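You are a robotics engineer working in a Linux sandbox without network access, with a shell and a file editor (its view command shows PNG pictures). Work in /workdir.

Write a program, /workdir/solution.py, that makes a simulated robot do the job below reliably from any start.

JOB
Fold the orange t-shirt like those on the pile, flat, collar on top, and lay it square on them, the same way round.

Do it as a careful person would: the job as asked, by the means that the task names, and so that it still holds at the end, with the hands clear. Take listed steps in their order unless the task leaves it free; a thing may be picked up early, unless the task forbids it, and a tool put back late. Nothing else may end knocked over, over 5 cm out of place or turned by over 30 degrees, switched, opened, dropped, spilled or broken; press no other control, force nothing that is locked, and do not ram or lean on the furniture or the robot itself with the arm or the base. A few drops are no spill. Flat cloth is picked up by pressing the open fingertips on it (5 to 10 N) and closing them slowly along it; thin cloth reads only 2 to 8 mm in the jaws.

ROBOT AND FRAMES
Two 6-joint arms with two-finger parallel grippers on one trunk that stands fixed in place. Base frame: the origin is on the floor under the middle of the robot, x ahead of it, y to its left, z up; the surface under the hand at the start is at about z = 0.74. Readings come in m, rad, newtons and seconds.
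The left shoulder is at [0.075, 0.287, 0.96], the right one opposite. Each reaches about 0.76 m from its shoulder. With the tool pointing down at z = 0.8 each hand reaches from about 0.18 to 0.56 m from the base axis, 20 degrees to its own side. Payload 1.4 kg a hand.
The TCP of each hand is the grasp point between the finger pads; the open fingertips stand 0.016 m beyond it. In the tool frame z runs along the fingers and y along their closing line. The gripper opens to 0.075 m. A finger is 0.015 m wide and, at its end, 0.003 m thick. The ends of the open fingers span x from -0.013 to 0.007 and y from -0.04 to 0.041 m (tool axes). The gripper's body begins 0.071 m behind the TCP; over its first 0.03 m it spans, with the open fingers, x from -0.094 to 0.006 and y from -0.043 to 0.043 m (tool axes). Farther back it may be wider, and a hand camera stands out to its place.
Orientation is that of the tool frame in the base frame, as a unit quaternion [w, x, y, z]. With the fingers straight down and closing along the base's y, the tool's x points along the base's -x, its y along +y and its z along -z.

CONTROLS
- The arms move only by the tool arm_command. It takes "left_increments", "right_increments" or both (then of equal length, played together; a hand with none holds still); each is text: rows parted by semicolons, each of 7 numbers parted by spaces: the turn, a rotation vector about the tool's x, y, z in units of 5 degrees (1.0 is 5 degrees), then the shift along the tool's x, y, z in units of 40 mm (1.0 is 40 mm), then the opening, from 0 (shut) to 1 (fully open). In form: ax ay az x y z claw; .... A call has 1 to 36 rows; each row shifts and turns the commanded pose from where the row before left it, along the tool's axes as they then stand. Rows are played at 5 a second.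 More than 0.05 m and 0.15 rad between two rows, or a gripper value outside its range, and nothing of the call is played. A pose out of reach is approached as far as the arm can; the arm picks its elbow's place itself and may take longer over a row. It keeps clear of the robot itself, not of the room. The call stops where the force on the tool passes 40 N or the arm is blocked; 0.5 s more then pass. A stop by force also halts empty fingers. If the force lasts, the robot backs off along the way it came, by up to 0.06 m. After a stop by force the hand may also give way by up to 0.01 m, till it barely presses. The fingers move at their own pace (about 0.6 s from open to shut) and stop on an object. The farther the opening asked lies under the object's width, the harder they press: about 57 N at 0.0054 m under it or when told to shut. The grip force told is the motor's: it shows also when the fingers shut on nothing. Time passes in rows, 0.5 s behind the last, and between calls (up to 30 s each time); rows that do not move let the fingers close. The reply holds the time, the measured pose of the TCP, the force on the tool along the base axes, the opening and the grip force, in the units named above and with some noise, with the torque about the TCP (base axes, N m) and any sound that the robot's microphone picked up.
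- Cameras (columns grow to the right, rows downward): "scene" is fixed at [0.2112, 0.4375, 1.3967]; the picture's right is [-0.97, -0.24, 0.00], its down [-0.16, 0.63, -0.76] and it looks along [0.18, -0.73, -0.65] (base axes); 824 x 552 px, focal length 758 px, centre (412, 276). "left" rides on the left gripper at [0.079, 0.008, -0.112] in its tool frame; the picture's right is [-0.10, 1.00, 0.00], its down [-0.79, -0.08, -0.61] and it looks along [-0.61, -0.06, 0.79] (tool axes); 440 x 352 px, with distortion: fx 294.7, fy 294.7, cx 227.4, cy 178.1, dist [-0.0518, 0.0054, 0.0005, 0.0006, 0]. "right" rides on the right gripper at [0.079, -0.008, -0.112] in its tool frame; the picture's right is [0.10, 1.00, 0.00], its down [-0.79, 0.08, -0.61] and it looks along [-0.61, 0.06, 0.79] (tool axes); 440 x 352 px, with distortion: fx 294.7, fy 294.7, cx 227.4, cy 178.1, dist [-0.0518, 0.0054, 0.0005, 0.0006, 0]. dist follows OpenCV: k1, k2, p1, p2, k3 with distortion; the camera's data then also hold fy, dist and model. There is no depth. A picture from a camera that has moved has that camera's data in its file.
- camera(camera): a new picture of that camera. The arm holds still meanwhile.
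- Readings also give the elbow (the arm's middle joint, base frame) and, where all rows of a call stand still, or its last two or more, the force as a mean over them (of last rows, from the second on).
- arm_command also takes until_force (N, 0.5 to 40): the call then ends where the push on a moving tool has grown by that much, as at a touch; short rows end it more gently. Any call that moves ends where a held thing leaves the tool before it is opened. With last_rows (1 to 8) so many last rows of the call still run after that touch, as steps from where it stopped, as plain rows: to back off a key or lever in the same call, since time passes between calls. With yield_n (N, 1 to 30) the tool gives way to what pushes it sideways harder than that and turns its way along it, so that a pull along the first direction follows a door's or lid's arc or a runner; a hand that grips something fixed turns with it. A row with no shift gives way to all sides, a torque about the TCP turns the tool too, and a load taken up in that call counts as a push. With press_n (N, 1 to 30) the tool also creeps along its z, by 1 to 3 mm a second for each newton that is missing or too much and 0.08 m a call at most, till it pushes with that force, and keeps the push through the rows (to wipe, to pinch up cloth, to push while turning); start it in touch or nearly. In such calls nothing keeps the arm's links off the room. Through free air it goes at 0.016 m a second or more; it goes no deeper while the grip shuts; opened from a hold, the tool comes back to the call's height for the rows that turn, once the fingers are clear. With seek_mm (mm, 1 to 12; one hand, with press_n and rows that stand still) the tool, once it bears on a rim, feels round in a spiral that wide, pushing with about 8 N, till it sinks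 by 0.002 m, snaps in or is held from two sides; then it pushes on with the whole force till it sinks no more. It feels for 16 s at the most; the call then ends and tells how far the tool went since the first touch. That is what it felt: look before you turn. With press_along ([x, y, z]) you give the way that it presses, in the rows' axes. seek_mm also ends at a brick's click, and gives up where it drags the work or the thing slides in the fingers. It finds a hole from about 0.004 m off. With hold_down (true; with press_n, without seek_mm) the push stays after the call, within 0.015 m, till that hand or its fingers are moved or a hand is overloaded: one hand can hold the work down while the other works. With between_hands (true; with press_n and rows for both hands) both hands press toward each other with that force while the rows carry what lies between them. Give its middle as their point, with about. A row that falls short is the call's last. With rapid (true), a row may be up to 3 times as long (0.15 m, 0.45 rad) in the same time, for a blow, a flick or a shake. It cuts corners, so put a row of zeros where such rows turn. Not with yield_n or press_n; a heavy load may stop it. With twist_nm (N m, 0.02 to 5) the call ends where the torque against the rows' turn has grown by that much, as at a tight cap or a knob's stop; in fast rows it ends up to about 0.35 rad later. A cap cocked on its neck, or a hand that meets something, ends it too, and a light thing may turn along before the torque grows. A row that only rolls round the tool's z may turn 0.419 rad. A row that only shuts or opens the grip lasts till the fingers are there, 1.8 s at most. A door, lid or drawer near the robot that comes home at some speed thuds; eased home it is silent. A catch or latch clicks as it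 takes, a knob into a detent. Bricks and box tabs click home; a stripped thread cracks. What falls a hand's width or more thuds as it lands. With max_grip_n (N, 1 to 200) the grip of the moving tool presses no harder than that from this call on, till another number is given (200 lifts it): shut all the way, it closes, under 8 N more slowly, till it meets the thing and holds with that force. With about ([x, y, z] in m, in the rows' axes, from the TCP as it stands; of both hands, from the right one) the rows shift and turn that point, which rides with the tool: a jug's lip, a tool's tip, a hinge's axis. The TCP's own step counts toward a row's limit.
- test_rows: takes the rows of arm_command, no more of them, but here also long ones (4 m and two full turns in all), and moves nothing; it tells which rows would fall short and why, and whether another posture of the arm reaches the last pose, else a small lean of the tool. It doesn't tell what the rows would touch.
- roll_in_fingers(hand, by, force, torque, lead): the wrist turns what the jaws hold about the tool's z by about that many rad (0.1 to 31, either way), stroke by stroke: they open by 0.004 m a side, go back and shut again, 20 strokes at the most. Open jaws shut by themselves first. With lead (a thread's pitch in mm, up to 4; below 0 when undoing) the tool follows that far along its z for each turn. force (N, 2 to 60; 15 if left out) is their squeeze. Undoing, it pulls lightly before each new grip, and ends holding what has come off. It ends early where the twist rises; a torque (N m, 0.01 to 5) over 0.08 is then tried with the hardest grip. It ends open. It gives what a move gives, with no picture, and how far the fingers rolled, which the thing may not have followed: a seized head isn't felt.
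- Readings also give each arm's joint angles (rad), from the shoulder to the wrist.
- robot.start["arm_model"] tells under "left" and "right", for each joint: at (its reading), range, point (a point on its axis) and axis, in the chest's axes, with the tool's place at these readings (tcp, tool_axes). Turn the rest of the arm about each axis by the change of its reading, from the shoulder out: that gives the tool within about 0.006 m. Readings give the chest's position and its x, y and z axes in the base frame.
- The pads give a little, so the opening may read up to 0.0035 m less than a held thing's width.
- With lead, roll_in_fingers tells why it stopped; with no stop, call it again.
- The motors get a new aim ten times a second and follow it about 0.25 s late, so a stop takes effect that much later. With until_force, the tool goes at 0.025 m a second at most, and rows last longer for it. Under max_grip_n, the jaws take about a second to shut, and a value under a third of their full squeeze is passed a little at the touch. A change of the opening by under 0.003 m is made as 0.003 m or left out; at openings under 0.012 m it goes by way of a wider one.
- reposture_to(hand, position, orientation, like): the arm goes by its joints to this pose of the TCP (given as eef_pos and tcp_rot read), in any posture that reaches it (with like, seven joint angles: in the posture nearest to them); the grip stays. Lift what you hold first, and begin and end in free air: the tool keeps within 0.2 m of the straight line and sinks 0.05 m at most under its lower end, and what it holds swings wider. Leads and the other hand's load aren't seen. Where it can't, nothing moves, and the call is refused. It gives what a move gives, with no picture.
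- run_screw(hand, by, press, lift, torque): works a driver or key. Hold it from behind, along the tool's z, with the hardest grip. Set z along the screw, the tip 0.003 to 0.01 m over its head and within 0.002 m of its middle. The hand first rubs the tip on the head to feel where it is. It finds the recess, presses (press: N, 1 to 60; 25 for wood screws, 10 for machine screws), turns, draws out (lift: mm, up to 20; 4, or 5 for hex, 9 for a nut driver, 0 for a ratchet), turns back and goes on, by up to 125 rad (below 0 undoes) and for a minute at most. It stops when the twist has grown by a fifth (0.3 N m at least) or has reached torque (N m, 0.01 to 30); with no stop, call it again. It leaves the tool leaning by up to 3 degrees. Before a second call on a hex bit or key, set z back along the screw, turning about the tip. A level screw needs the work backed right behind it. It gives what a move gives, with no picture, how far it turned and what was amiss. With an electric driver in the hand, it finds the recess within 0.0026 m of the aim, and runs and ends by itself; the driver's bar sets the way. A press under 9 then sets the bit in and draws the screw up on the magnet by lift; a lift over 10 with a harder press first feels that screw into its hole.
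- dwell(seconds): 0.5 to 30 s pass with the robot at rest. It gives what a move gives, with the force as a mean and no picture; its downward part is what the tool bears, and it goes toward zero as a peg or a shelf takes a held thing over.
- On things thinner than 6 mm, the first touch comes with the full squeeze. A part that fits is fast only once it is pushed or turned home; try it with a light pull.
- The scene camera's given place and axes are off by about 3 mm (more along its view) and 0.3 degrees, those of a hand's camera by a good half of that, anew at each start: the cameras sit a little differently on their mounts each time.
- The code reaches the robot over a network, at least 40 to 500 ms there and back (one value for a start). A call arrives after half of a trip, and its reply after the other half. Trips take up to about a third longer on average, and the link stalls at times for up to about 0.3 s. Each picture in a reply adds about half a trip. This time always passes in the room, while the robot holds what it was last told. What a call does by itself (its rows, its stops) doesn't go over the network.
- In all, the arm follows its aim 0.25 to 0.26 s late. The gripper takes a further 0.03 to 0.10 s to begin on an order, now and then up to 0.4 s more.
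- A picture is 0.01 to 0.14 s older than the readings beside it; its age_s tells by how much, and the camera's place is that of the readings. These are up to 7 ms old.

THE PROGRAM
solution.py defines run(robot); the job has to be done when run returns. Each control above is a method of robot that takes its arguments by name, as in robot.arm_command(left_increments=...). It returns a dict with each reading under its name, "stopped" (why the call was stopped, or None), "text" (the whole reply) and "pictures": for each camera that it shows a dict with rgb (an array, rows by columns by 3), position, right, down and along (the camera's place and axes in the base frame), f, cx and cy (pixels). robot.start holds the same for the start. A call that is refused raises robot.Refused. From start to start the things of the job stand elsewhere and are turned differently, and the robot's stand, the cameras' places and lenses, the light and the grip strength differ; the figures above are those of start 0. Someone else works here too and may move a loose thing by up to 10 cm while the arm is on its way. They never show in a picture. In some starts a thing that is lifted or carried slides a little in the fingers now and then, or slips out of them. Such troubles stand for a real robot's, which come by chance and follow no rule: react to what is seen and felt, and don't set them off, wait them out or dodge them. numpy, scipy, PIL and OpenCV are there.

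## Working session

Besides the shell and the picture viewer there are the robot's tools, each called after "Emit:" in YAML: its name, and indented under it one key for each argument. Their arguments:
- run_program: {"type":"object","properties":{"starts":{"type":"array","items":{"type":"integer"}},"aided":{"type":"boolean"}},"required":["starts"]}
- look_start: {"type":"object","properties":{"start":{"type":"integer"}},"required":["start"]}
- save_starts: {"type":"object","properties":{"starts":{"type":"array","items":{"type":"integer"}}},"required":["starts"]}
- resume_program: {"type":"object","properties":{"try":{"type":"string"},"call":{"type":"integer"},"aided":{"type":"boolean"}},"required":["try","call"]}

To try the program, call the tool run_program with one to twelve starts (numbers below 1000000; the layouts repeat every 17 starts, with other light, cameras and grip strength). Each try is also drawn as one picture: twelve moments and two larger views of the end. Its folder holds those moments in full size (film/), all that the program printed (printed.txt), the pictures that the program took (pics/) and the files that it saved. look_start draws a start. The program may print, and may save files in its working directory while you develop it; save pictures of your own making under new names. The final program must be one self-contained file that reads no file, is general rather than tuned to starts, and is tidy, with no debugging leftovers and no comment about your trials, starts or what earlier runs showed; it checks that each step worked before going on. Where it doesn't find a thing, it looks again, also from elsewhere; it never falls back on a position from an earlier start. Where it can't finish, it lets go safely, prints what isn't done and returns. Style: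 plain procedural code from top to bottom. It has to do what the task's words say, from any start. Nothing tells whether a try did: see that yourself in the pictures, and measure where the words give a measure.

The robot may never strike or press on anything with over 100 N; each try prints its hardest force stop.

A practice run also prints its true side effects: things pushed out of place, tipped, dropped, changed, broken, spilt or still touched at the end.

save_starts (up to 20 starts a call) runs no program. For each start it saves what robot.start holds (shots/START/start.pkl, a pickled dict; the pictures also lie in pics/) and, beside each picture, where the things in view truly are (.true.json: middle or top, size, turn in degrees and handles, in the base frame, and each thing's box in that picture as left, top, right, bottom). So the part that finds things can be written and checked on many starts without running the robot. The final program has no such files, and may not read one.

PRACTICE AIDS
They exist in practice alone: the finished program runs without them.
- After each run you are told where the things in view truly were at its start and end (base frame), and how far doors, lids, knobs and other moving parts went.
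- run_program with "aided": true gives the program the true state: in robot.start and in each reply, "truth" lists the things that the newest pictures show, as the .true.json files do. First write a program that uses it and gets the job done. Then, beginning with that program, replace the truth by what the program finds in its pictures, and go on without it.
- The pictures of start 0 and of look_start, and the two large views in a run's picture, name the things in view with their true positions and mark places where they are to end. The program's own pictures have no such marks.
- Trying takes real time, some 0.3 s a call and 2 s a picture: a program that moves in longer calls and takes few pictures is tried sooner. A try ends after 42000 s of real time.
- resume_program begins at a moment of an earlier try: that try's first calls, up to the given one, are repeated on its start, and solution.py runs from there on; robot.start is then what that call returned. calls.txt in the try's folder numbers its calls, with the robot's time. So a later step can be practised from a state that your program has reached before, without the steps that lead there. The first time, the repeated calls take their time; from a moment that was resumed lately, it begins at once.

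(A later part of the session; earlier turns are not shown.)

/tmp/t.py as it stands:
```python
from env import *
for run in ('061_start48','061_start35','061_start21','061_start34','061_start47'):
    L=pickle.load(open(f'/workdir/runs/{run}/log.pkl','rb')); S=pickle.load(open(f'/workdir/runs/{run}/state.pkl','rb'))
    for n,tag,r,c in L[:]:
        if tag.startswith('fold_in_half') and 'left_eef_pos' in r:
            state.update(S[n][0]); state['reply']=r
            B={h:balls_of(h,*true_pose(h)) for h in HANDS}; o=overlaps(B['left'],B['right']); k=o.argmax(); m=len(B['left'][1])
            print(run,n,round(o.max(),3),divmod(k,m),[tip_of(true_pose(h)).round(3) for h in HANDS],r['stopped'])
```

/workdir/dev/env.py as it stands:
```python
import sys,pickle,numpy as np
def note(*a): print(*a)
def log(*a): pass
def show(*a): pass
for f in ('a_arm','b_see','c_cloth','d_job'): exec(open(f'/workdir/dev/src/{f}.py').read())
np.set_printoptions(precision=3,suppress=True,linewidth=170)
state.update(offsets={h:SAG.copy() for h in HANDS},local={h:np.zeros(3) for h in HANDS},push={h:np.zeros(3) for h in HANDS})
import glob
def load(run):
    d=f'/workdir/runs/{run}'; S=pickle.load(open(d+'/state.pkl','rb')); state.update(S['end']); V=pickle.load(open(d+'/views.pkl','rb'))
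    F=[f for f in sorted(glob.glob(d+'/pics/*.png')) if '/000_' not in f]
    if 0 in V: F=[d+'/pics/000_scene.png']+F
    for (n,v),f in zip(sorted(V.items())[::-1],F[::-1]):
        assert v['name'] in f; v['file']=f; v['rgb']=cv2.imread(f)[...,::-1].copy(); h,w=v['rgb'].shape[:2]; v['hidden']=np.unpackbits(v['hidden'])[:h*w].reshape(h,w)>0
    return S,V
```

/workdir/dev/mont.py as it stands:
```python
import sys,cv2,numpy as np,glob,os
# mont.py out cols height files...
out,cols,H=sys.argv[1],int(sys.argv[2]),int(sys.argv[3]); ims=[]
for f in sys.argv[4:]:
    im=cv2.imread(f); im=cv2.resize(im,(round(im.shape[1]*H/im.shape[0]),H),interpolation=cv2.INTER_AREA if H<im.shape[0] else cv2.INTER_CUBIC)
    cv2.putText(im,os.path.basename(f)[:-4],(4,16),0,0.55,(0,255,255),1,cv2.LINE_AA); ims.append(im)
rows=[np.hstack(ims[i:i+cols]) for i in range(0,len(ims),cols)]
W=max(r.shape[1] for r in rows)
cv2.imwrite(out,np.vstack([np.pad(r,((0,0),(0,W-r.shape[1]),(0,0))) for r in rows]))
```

```bash
cd /workdir/dev && python3 fin2.py /tmp/f.png 380 '146*'; for t in t49 t52 t68; do echo == $t; head -c 1200 $t.py; echo; python3 $t.py '146*' 2>&1 | tail -14; done
```

```text
== t49
# widths of the shirt in the last picture (on the pile) and before the draw
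from env import *
import glob,json,re
from fake import PILES
def extents(f,z,yaw0,at=None):
    p=json.load(open(f[:-3]+'json')); p['rgb']=cv2.imread(f)[...,::-1].copy(); v=make_view('x',p)
    m=cv2.morphologyEx(orange(v['rgb']).astype('u1'),cv2.MORPH_OPEN,np.ones((3,3),'u1')); c=max(cv2.findContours(m,cv2.RETR_EXTERNAL,cv2.CHAIN_APPROX_NONE)[0],key=cv2.contourArea)[:,0]
    W=on_plane(rays(v,c+0.5),v['pose'],z)[0]; Q=within(W,np.r_[W.mean(0),np.radians(yaw0),1])*1000
    a=min(np.arange(-12,12.1,0.5),key=lambda a:np.ptp(within(Q,np.r_[0,0,np.radians(a),1]),axis=0).prod()); Q2=within(Q,np.r_[0,0,np.radians(a),1])
    lo=Q[:,0].min(); st=[np.ptp(Q[np.abs(Q[:,0]-lo-s)<12,1]) for s in (35,110,185)]
    return np.r_[np.ptp(Q,axis=0),np.ptp(Q2,axis=0),a,st].round()
A=[]
for d in [k for a in sys.argv[1:] for k in sorted(glob.glob('/workdir/runs/'+a))]:
    run=d.split('/')[-1]; f=sorted(glob.glob(d+'/pics/*left.png'))[-1]
    if 'neither' in open(d+'/printed.txt').read(): continue
    e=extents(f,0.795,PILES[int(run.split('start')[1])%17][2]); A.append(e); s=''
    try: s=[l for l in open(d+'/log.txt') if 'fit s
146_start213 [249. 221. 248. 220.   2. 199. 216. 220.] 
146_start214 [236. 223. 239. 216.  -6. 199. 212. 218.] 
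146_start215 [238. 244. 236. 245.   4. 201. 233. 237.] 
146_start216 [226. 196. 228. 193.  -2. 185. 190. 190.] 
146_start217 [241. 212. 243. 210.  -3. 183. 200. 211.] 
146_start218 [237. 194. 234. 195.   2. 181. 191. 192.] 
146_start219 [242. 211. 240. 211.   2. 187. 200. 211.] 
146_start220 [247. 219. 245. 220.   2. 198. 215. 219.] 
146_start221 [240. 210. 236. 211.  -2. 191. 206. 209.] 
146_start222 [249. 199. 243. 199.  -3. 190. 198. 196.] 
146_start223 [244. 214. 244. 214.   2. 192. 208. 213.] 
146_start224 [242. 250. 243. 243. -12. 208. 237. 244.] 
mean [241. 216. 240. 215.  -1. 193. 209. 213.] sd [ 6. 17.  5. 16.  4.  8. 14. 16.]
== t52
# edges of the orange shirt in the last picture, in the frame of the blue one as seen from the same pose earlier
from env import *
import glob,json,re
from fake import PILES
def load(f):
    p=json.load(open(f[:-3]+'json')); p['rgb']=cv2.imread(f)[...,::-1].copy(); return make_view('x',p)
def contour(v,col,z):
    m=cv2.morphologyEx(col(v['rgb']).astype('u1'),cv2.MORPH_OPEN,np.ones((3,3),'u1')); c=max(cv2.findContours(m,cv2.RETR_EXTERNAL,cv2.CHAIN_APPROX_NONE)[0],key=cv2.contourArea)[:,0]
    return on_plane(rays(v,c+0.5),v['pose'],z)[0]
def pile_of(d):
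    fs=sorted(glob.glob(d+'/pics/*left.png')); pos=[np.array(json.load(open(f[:-3]+'json'))['position']) for f in fs]
    same=[f for f,p in zip(fs[:-1],pos) if np.linalg.norm(p-pos[-1])<0.012]
    for f in same[::-1]:
        v=load(f)
        if blue(v['rgb']).mean()>0.08: break
    else: return None,None
    q=PILES[int(d.split('start')[1])%17]; fr=np.array([q[0],q[1],np.radians(q[2]),1])
    x=fit_form([v],'folded',fr,blue,0.021); return x,fs[-1]
if __name__=='__main__':
  A=[]
  for d in [k for a in sys.argv[1:] for k in sorted(glob.glob('/workdir/runs/'+a))]:
    if 'neither' in open(d+'/printed.txt').read(): continue
    x,la
146_start213 L [ 96 117 120] R [-106 -104 -101] fold [-116 -117] top [115 118] ext [ 120 -106 -121  129] mid 4 0 [235. 210.]
146_start214 L [106 112 111] R [ -94 -100 -106] fold [-112 -108] top [110 121] ext [ 113 -107 -114  123] mid 5 3 [223. 200.]
146_start215 L [122 131 131] R [ -79 -103 -110] fold [-106 -106] top [114 121] ext [ 133 -112 -109  129] mid 15 6 [227. 203.]
146_start216 L [93 96 92] R [-93 -96 -99] fold [-114 -111] top [108 103] ext [  96  -99 -115  113] mid -1 -4 [221. 199.]
146_start217 L [ 94 104 107] R [ -90  -97 -105] fold [-105 -111] top [115 114] ext [ 107 -106 -115  127] mid 2 3 [225. 202.]
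146_start218 L [ 95 103 104] R [-87 -90 -89] fold [-108 -114] top [103 112] ext [ 104  -90 -116  123] mid 6 -2 [223. 201.]
146_start219 L [ 94 107 110] R [ -94  -96 -102] fold [-115 -120] top [118 119] ext [ 110 -102 -120  123] mid 3 0 [228. 205.]
146_start220 L [106 120 124] R [-95 -97 -97] fold [-111 -115] top [122 125] ext [ 124  -97 -116  134] mid 10 5 [234. 207.]
146_start221 L [ 99 106 109] R [ -93 -101 -102] fold [-114 -107] top [116 121] ext [ 109 -102 -116  121] mid 3 4 [227. 203.]
146_start222 L [102 107 107] R [-91 -92 -91] fold [-119 -112] top [117 126] ext [ 107  -92 -119  126] mid 7 3 [227. 204.]
146_start223 L [111 125 129] R [-82 -84 -86] fold [-109 -108] top [117 120] ext [ 129  -86 -112  134] mid 19 5 [231. 206.]
146_start224 L [111 119 116] R [ -96 -118 -128] fold [-112 -103] top [116 122] ext [ 122 -128 -114  126] mid 1 6 [226. 202.]
[ 102.  112.  113.  -92.  -98. -101. -112. -111.  114.  118.  114. -102. -116.  126.]
[ 9. 10. 11.  7.  8. 11.  4.  5.  5.  6. 11. 11.  3.  6.]
== t68
from replay import *
def one(d):
    out,G=replay(d); return d[-12:],[o[2:] for o in out if o[:2]==('off','slide')],[(o[2]*[1000,1000,1]).round() for o in out if o[:2]==('off','pile')]
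if __name__=='__main__':
    from multiprocessing import Pool
    with Pool(2) as P:
        for r in P.imap(one,[k for a in sys.argv[1:] for k in sorted(glob.glob('/workdir/runs/'+a))]): print(r[0],*[' '.join(map(str,k)) for k in r[1]],*r[2])

146_start213
146_start214
146_start215
146_start216
146_start217
146_start218
146_start219
146_start220
146_start221
146_start222
146_start223
146_start224
```

View /tmp/f.png

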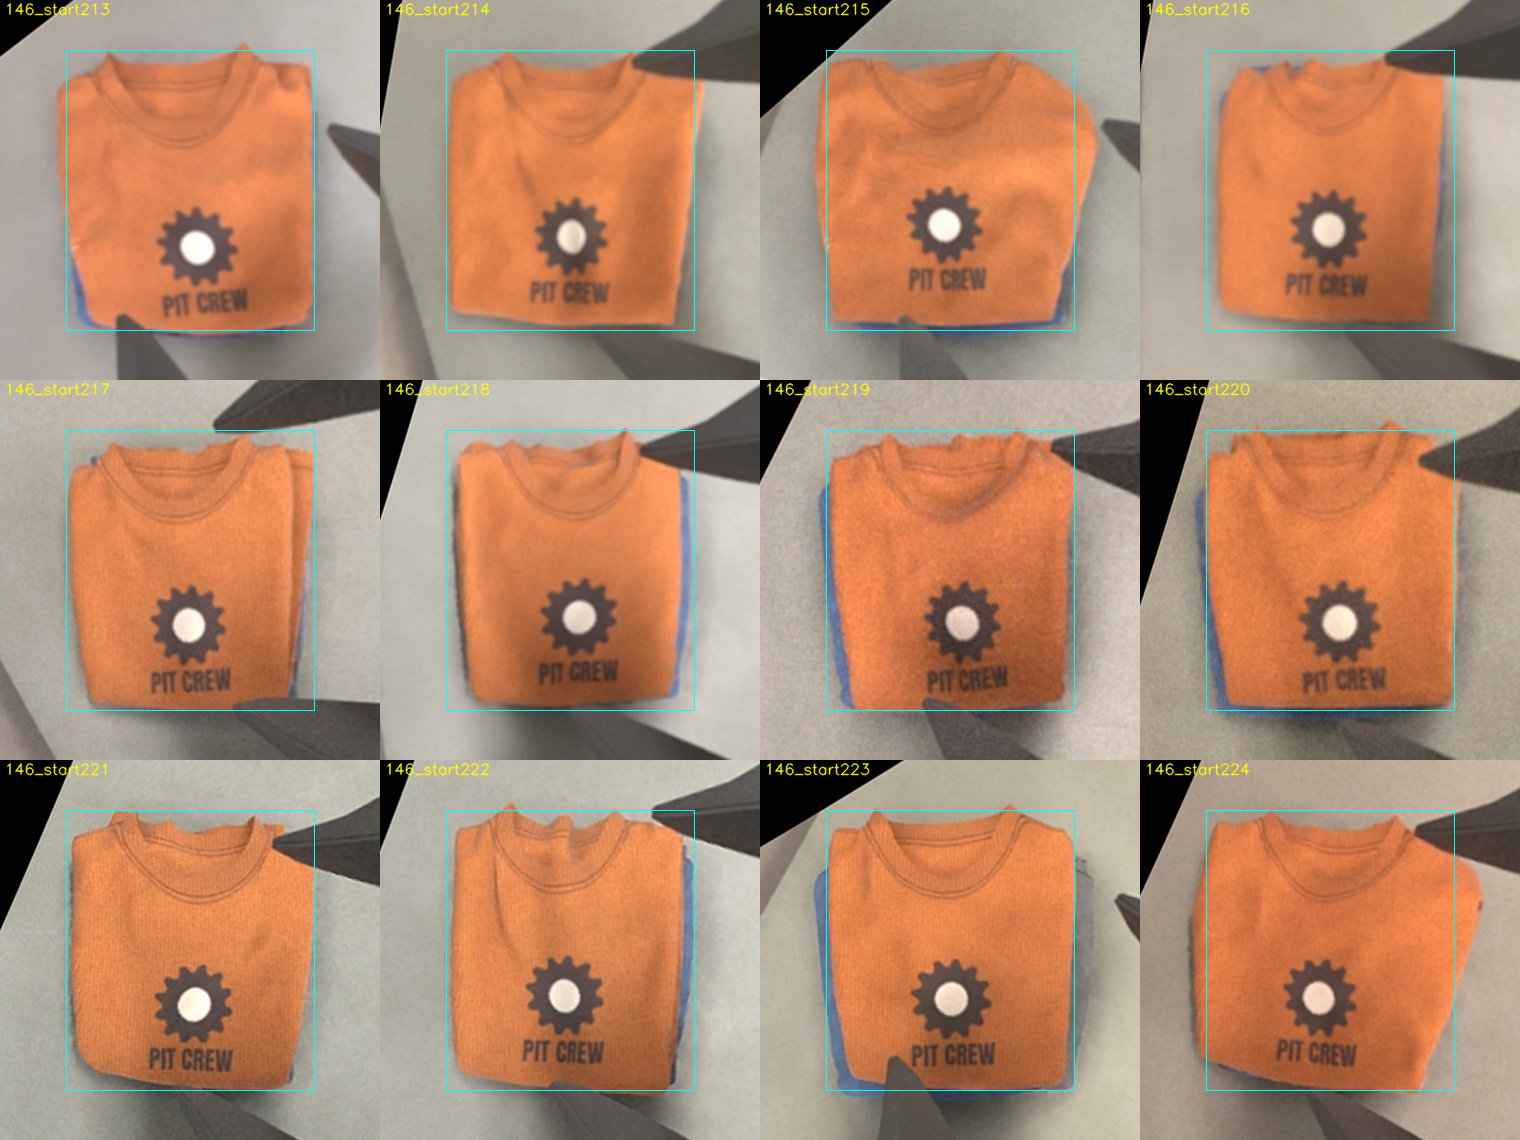

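```bash
cd /workdir/dev && for n in 215 224; do ls ../runs/146_start$n/pics/*.png | xargs -n1 basename | tr '\n' ' '; echo; done; python3 mont.py /tmp/m.png 6 260 $(ls ../runs/146_start215/pics/*.png | tail -18) $(ls ../runs/146_start224/pics/*.png | tail -18)
```

```text
000_left.png 000_right.png 000_scene.png 003_left.png 006_left.png 010_right.png 012_right.png 016_left.png 019_left.png 025_right.png 031_left.png 043_left.png 047_right.png 052_left.png 058_right.png 069_left.png 073_right.png 078_left.png 079_right.png 090_left.png 093_right.png 097_left.png 101_left.png 105_left.png 114_left.png 117_left.png 120_left.png 126_left.png 131_left.png 135_left.png 147_left.png 
000_left.png 000_right.png 000_scene.png 003_left.png 006_left.png 010_right.png 012_right.png 016_left.png 019_left.png 024_right.png 030_left.png 042_left.png 046_right.png 051_left.png 057_right.png 068_left.png 072_right.png 082_left.png 086_right.png 091_left.png 092_right.png 104_left.png 107_right.png 111_left.png 114_left.png 119_left.png 127_left.png 130_left.png 133_left.png 139_left.png 143_left.png 148_left.png 160_left.png 
```

View /tmp/m.png

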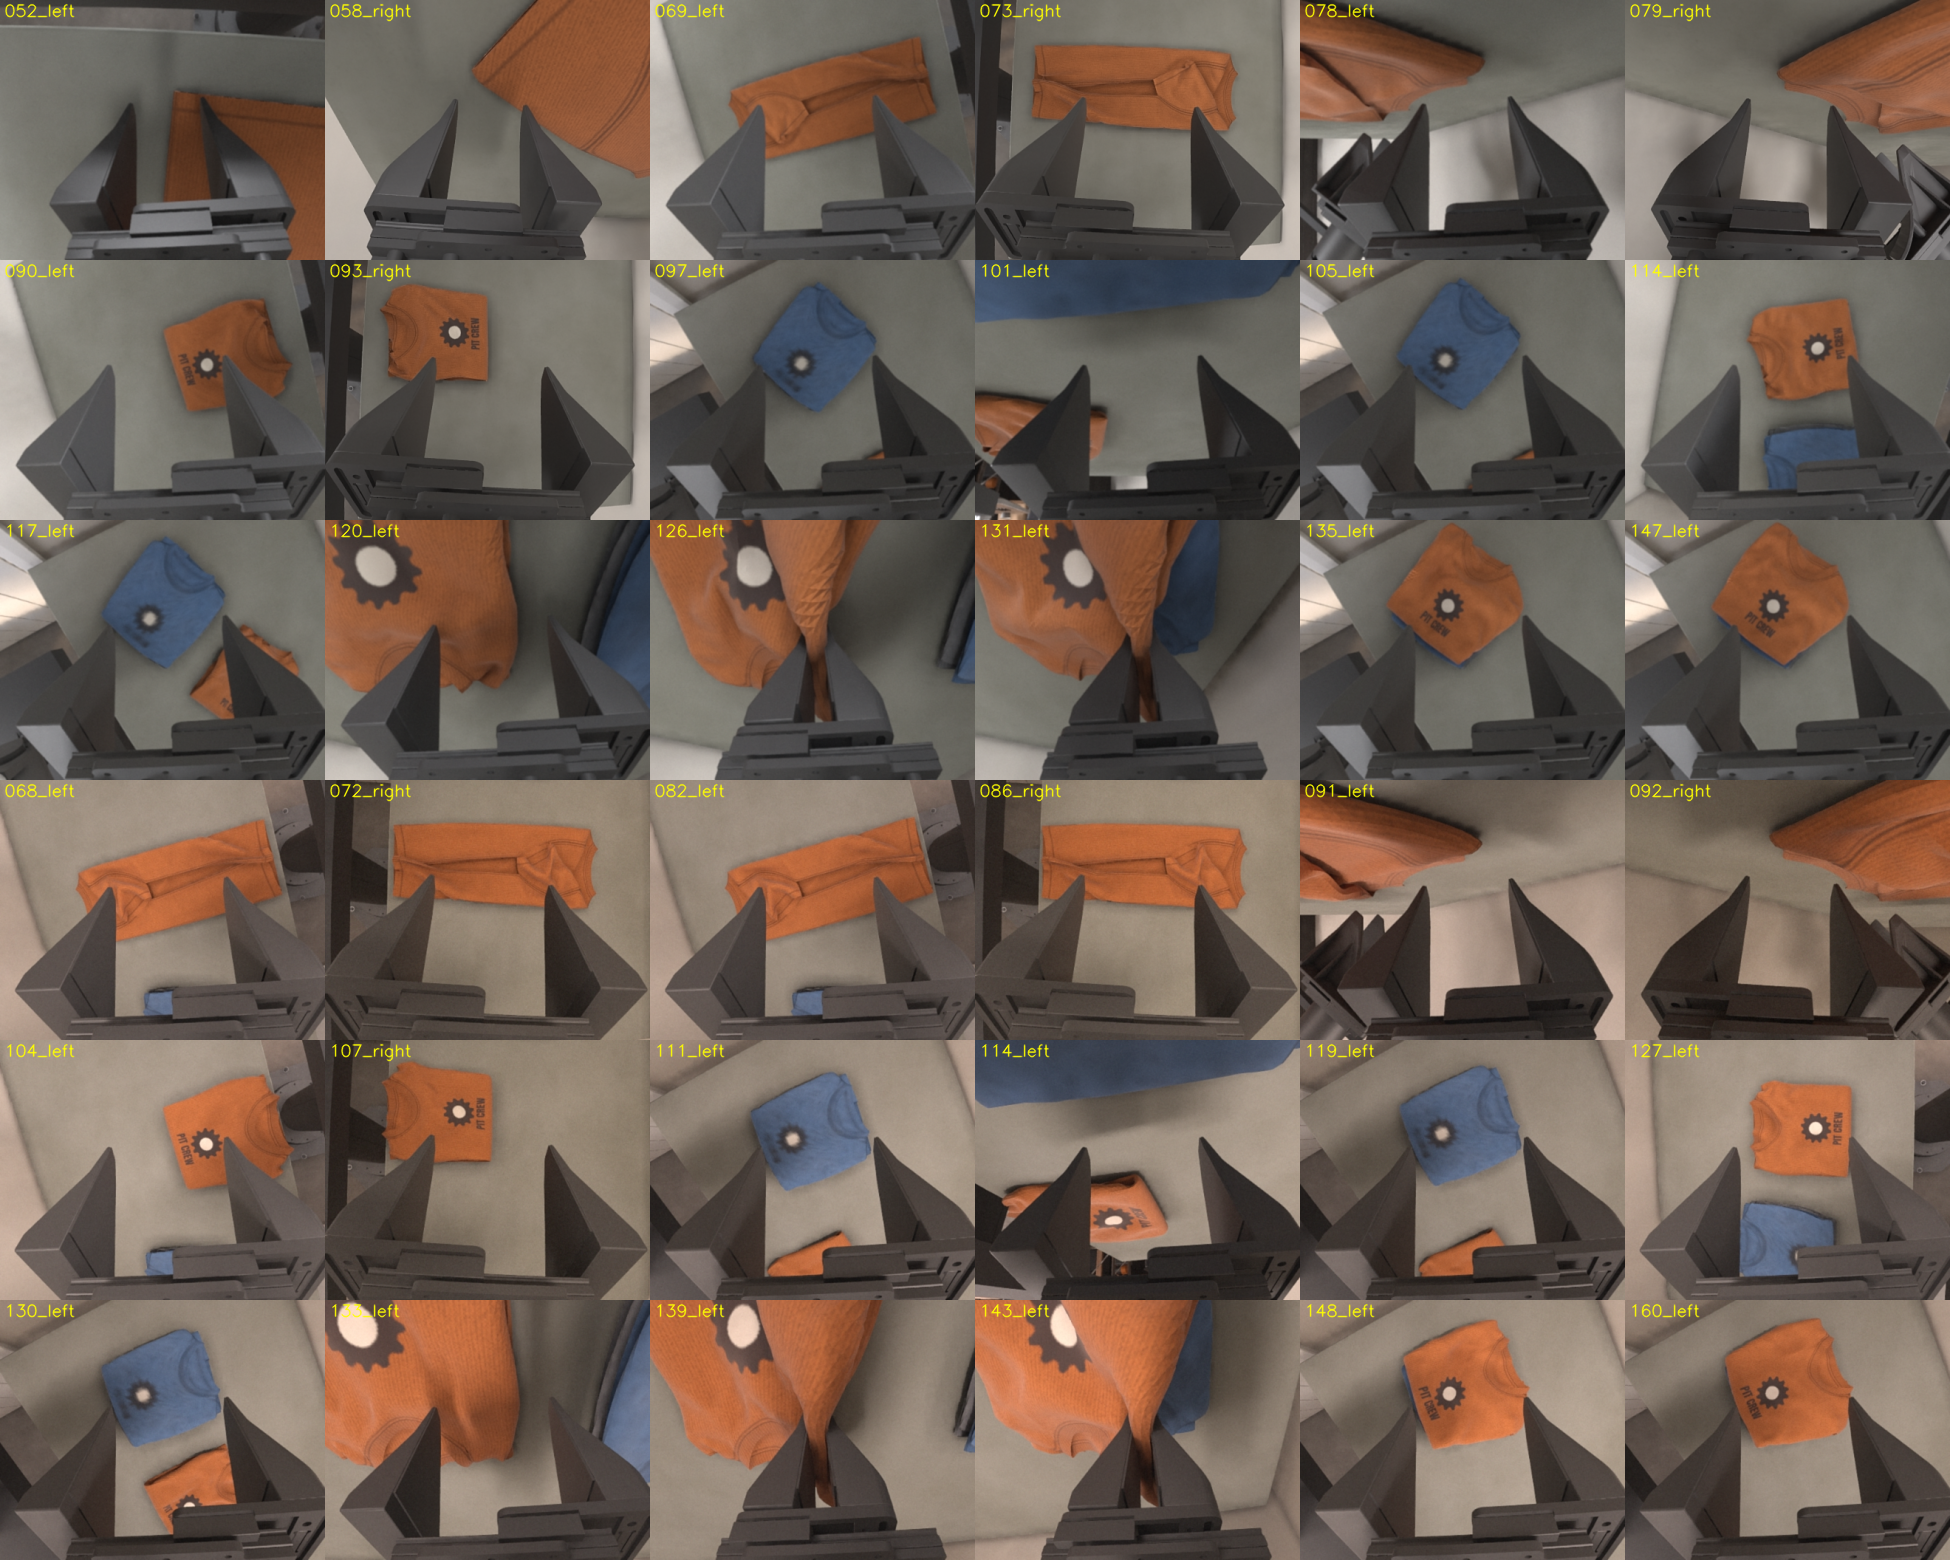

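```bash
cd /workdir/dev && cat replay.py; nproc; cat t49.py | tail -5; cat ../runs/146_start222/calls.txt | grep -n -i "reach" | cut -c1-300 | head; head -5 ../runs/146_start222/calls.txt | cut -c1-200
```

```text
# replay.py runs... : feed the saved pictures of final-build runs to the dev build, to see what it measured
import sys,glob,json,os,pickle,numpy as np,cv2
from fake import Fake,RR,Rot
SRC=''.join(open(f'/workdir/dev/src/{f}.py').read() for f in ('a_arm','b_see','c_cloth','d_job'))
def pic(f):
    p=json.load(open(f[:-3]+'json')); p['rgb']=cv2.imread(f)[...,::-1].copy(); return p
def ax(p):
    u,_,v=np.linalg.svd(np.array([p['right'],p['down'],p['along']]).T); return u@v
class Rep(Fake):
    def camera(s,camera):
        f=s.files.pop(0); assert camera in f,(camera,f); p=pic(f); s.last=f
        if camera!='scene':
            q0=s.start0['pictures'][camera]; P0,R0=np.array(s.start0[camera+'_eef_pos']),RR(s.start0[camera+'_tcp_rot']); Q=ax(p)@ax(q0).T
            R=Q@R0; P=np.array(p['position'])+Q@(P0-np.array(q0['position'])); q=Rot.from_matrix(R).as_quat()
            s.G['state']['reply']=dict(s.G['state']['reply'])|{camera+'_eef_pos':list(P),camera+'_tcp_rot':[q[3],*q[:3]]}
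        return {'pictures':{camera:p}}
def replay(d,hook=None):
    out=[]; G={'__name__':'sol','note':lambda *a:out.append(a),'log':lambda *a:0,'show':lambda *a:0,'tell':lambda *a:0,'print':lambda *a:out.append(('print',*a))}
    exec(compile(SRC,'src','exec'),G); i=int(d.split('start')[1])%17; f=Rep(i,G); f.start0=pickle.load(open(f'/workdir/shots/{i}/start.pkl','rb'))
    f.start['pictures']=dict(f.start['pictures'])|{'scene':pic(d+'/pics/000_scene.png')}; f.files=[k for k in sorted(glob.glob(d+'/pics/*.png')) if '/000_' not in k]
    if hook: hook(G,out,f)
    try: G['run'](f)
    except Exception as e: out.append(('EXC',repr(e)))
    return out,G
def hook(G,out,f):
    def slide_of(pile):
        view, beyond = G['take_view']("left"), np.arange(-0.03, 0.06, 0.0005)
        spots = np.stack(np.meshgrid(np.arange(0, 0.051, 0.01), pile["outline"][1, 1] - 0.005 + beyond, indexing="ij"), -1)
        where, shown = G['pixels_of'](view, np.dstack([G['placed'](spots, pile["frame"]), np.full(spots.shape[:2], 0.781)]))
        votes = np.where(G['blue'](view["rgb"]), 1, G['orange'](view["rgb"]) - 1)[where] * shown
        m=np.median(beyond[votes.cumsum(1).argmax(1)]); out.append(('raw',round(m*1000))); return max(0,m)
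    G['slide_of']=slide_of
    g=G['draw_on_pile']
    def draw(shirt,pile):
        out.append(('draw',(G['offset_from'](shirt['frame'],pile['frame'])*[1000,1000,1]).round().tolist(),(shirt['outline'][2]*2000).round().tolist(),round(shirt['outline'][1,1]*2000))); f.shirt=shirt; g(shirt,pile)
    G['draw_on_pile']=draw
    c=G['check_place']
    def check(view,thing,colour,height,least):
        c(view,thing,colour,height,least)
        e=G['edges_of'](view,colour(view['rgb']),2); pts=G['within'](G['on_plane'](e[0],G['camera_pose'](view),height)[0],thing['frame'])*1000
        s=1 if colour is G['orange'] else -1; k=(np.abs(pts[:,0]-20)<30)&(pts[:,1]*s>60)
        out.append(('edge',colour.__name__[0],round(np.median(pts[k,1])-s*thing['outline'][1,1]*1000) if k.any() else None))
    G['check_place']=check
def one(d):
    out,G=replay(d,hook); return d[-12:],[(o[0],*[np.round(np.array(k)*[1000,1000,1]).tolist() for k in o[2:3]]) if o[:2]==('off','pile') else o for o in out if o[0] in('raw','draw','edge','EXC') or o[:2]==('off','pile')]
if __name__=='__main__':
    from multiprocessing import Pool
    with Pool(2) as P:
        for n,o in P.imap(one,[k for a in sys.argv[1:] for k in sorted(glob.glob('/workdir/runs/'+a))]): print(n,*[' '.join(map(str,k)) for k in o],sep=' | ')
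2
    e=extents(f,0.795,PILES[int(run.split('start')[1])%17][2]); A.append(e); s=''
    try: s=[l for l in open(d+'/log.txt') if 'fit strip' in l][-1]; s=(np.array(re.findall(r'\[(.*?)\]',s)[1].split(),float)*1000).round()
    except Exception: pass
    print(run,e,s)
print('mean',np.mean(A,0).round(),'sd',np.std(A,0).round())
1 1.9 s arm_command
2 4.9 s arm_command
3 5.1 s camera
4 8.2 s arm_command
5 8.4 s camera
```

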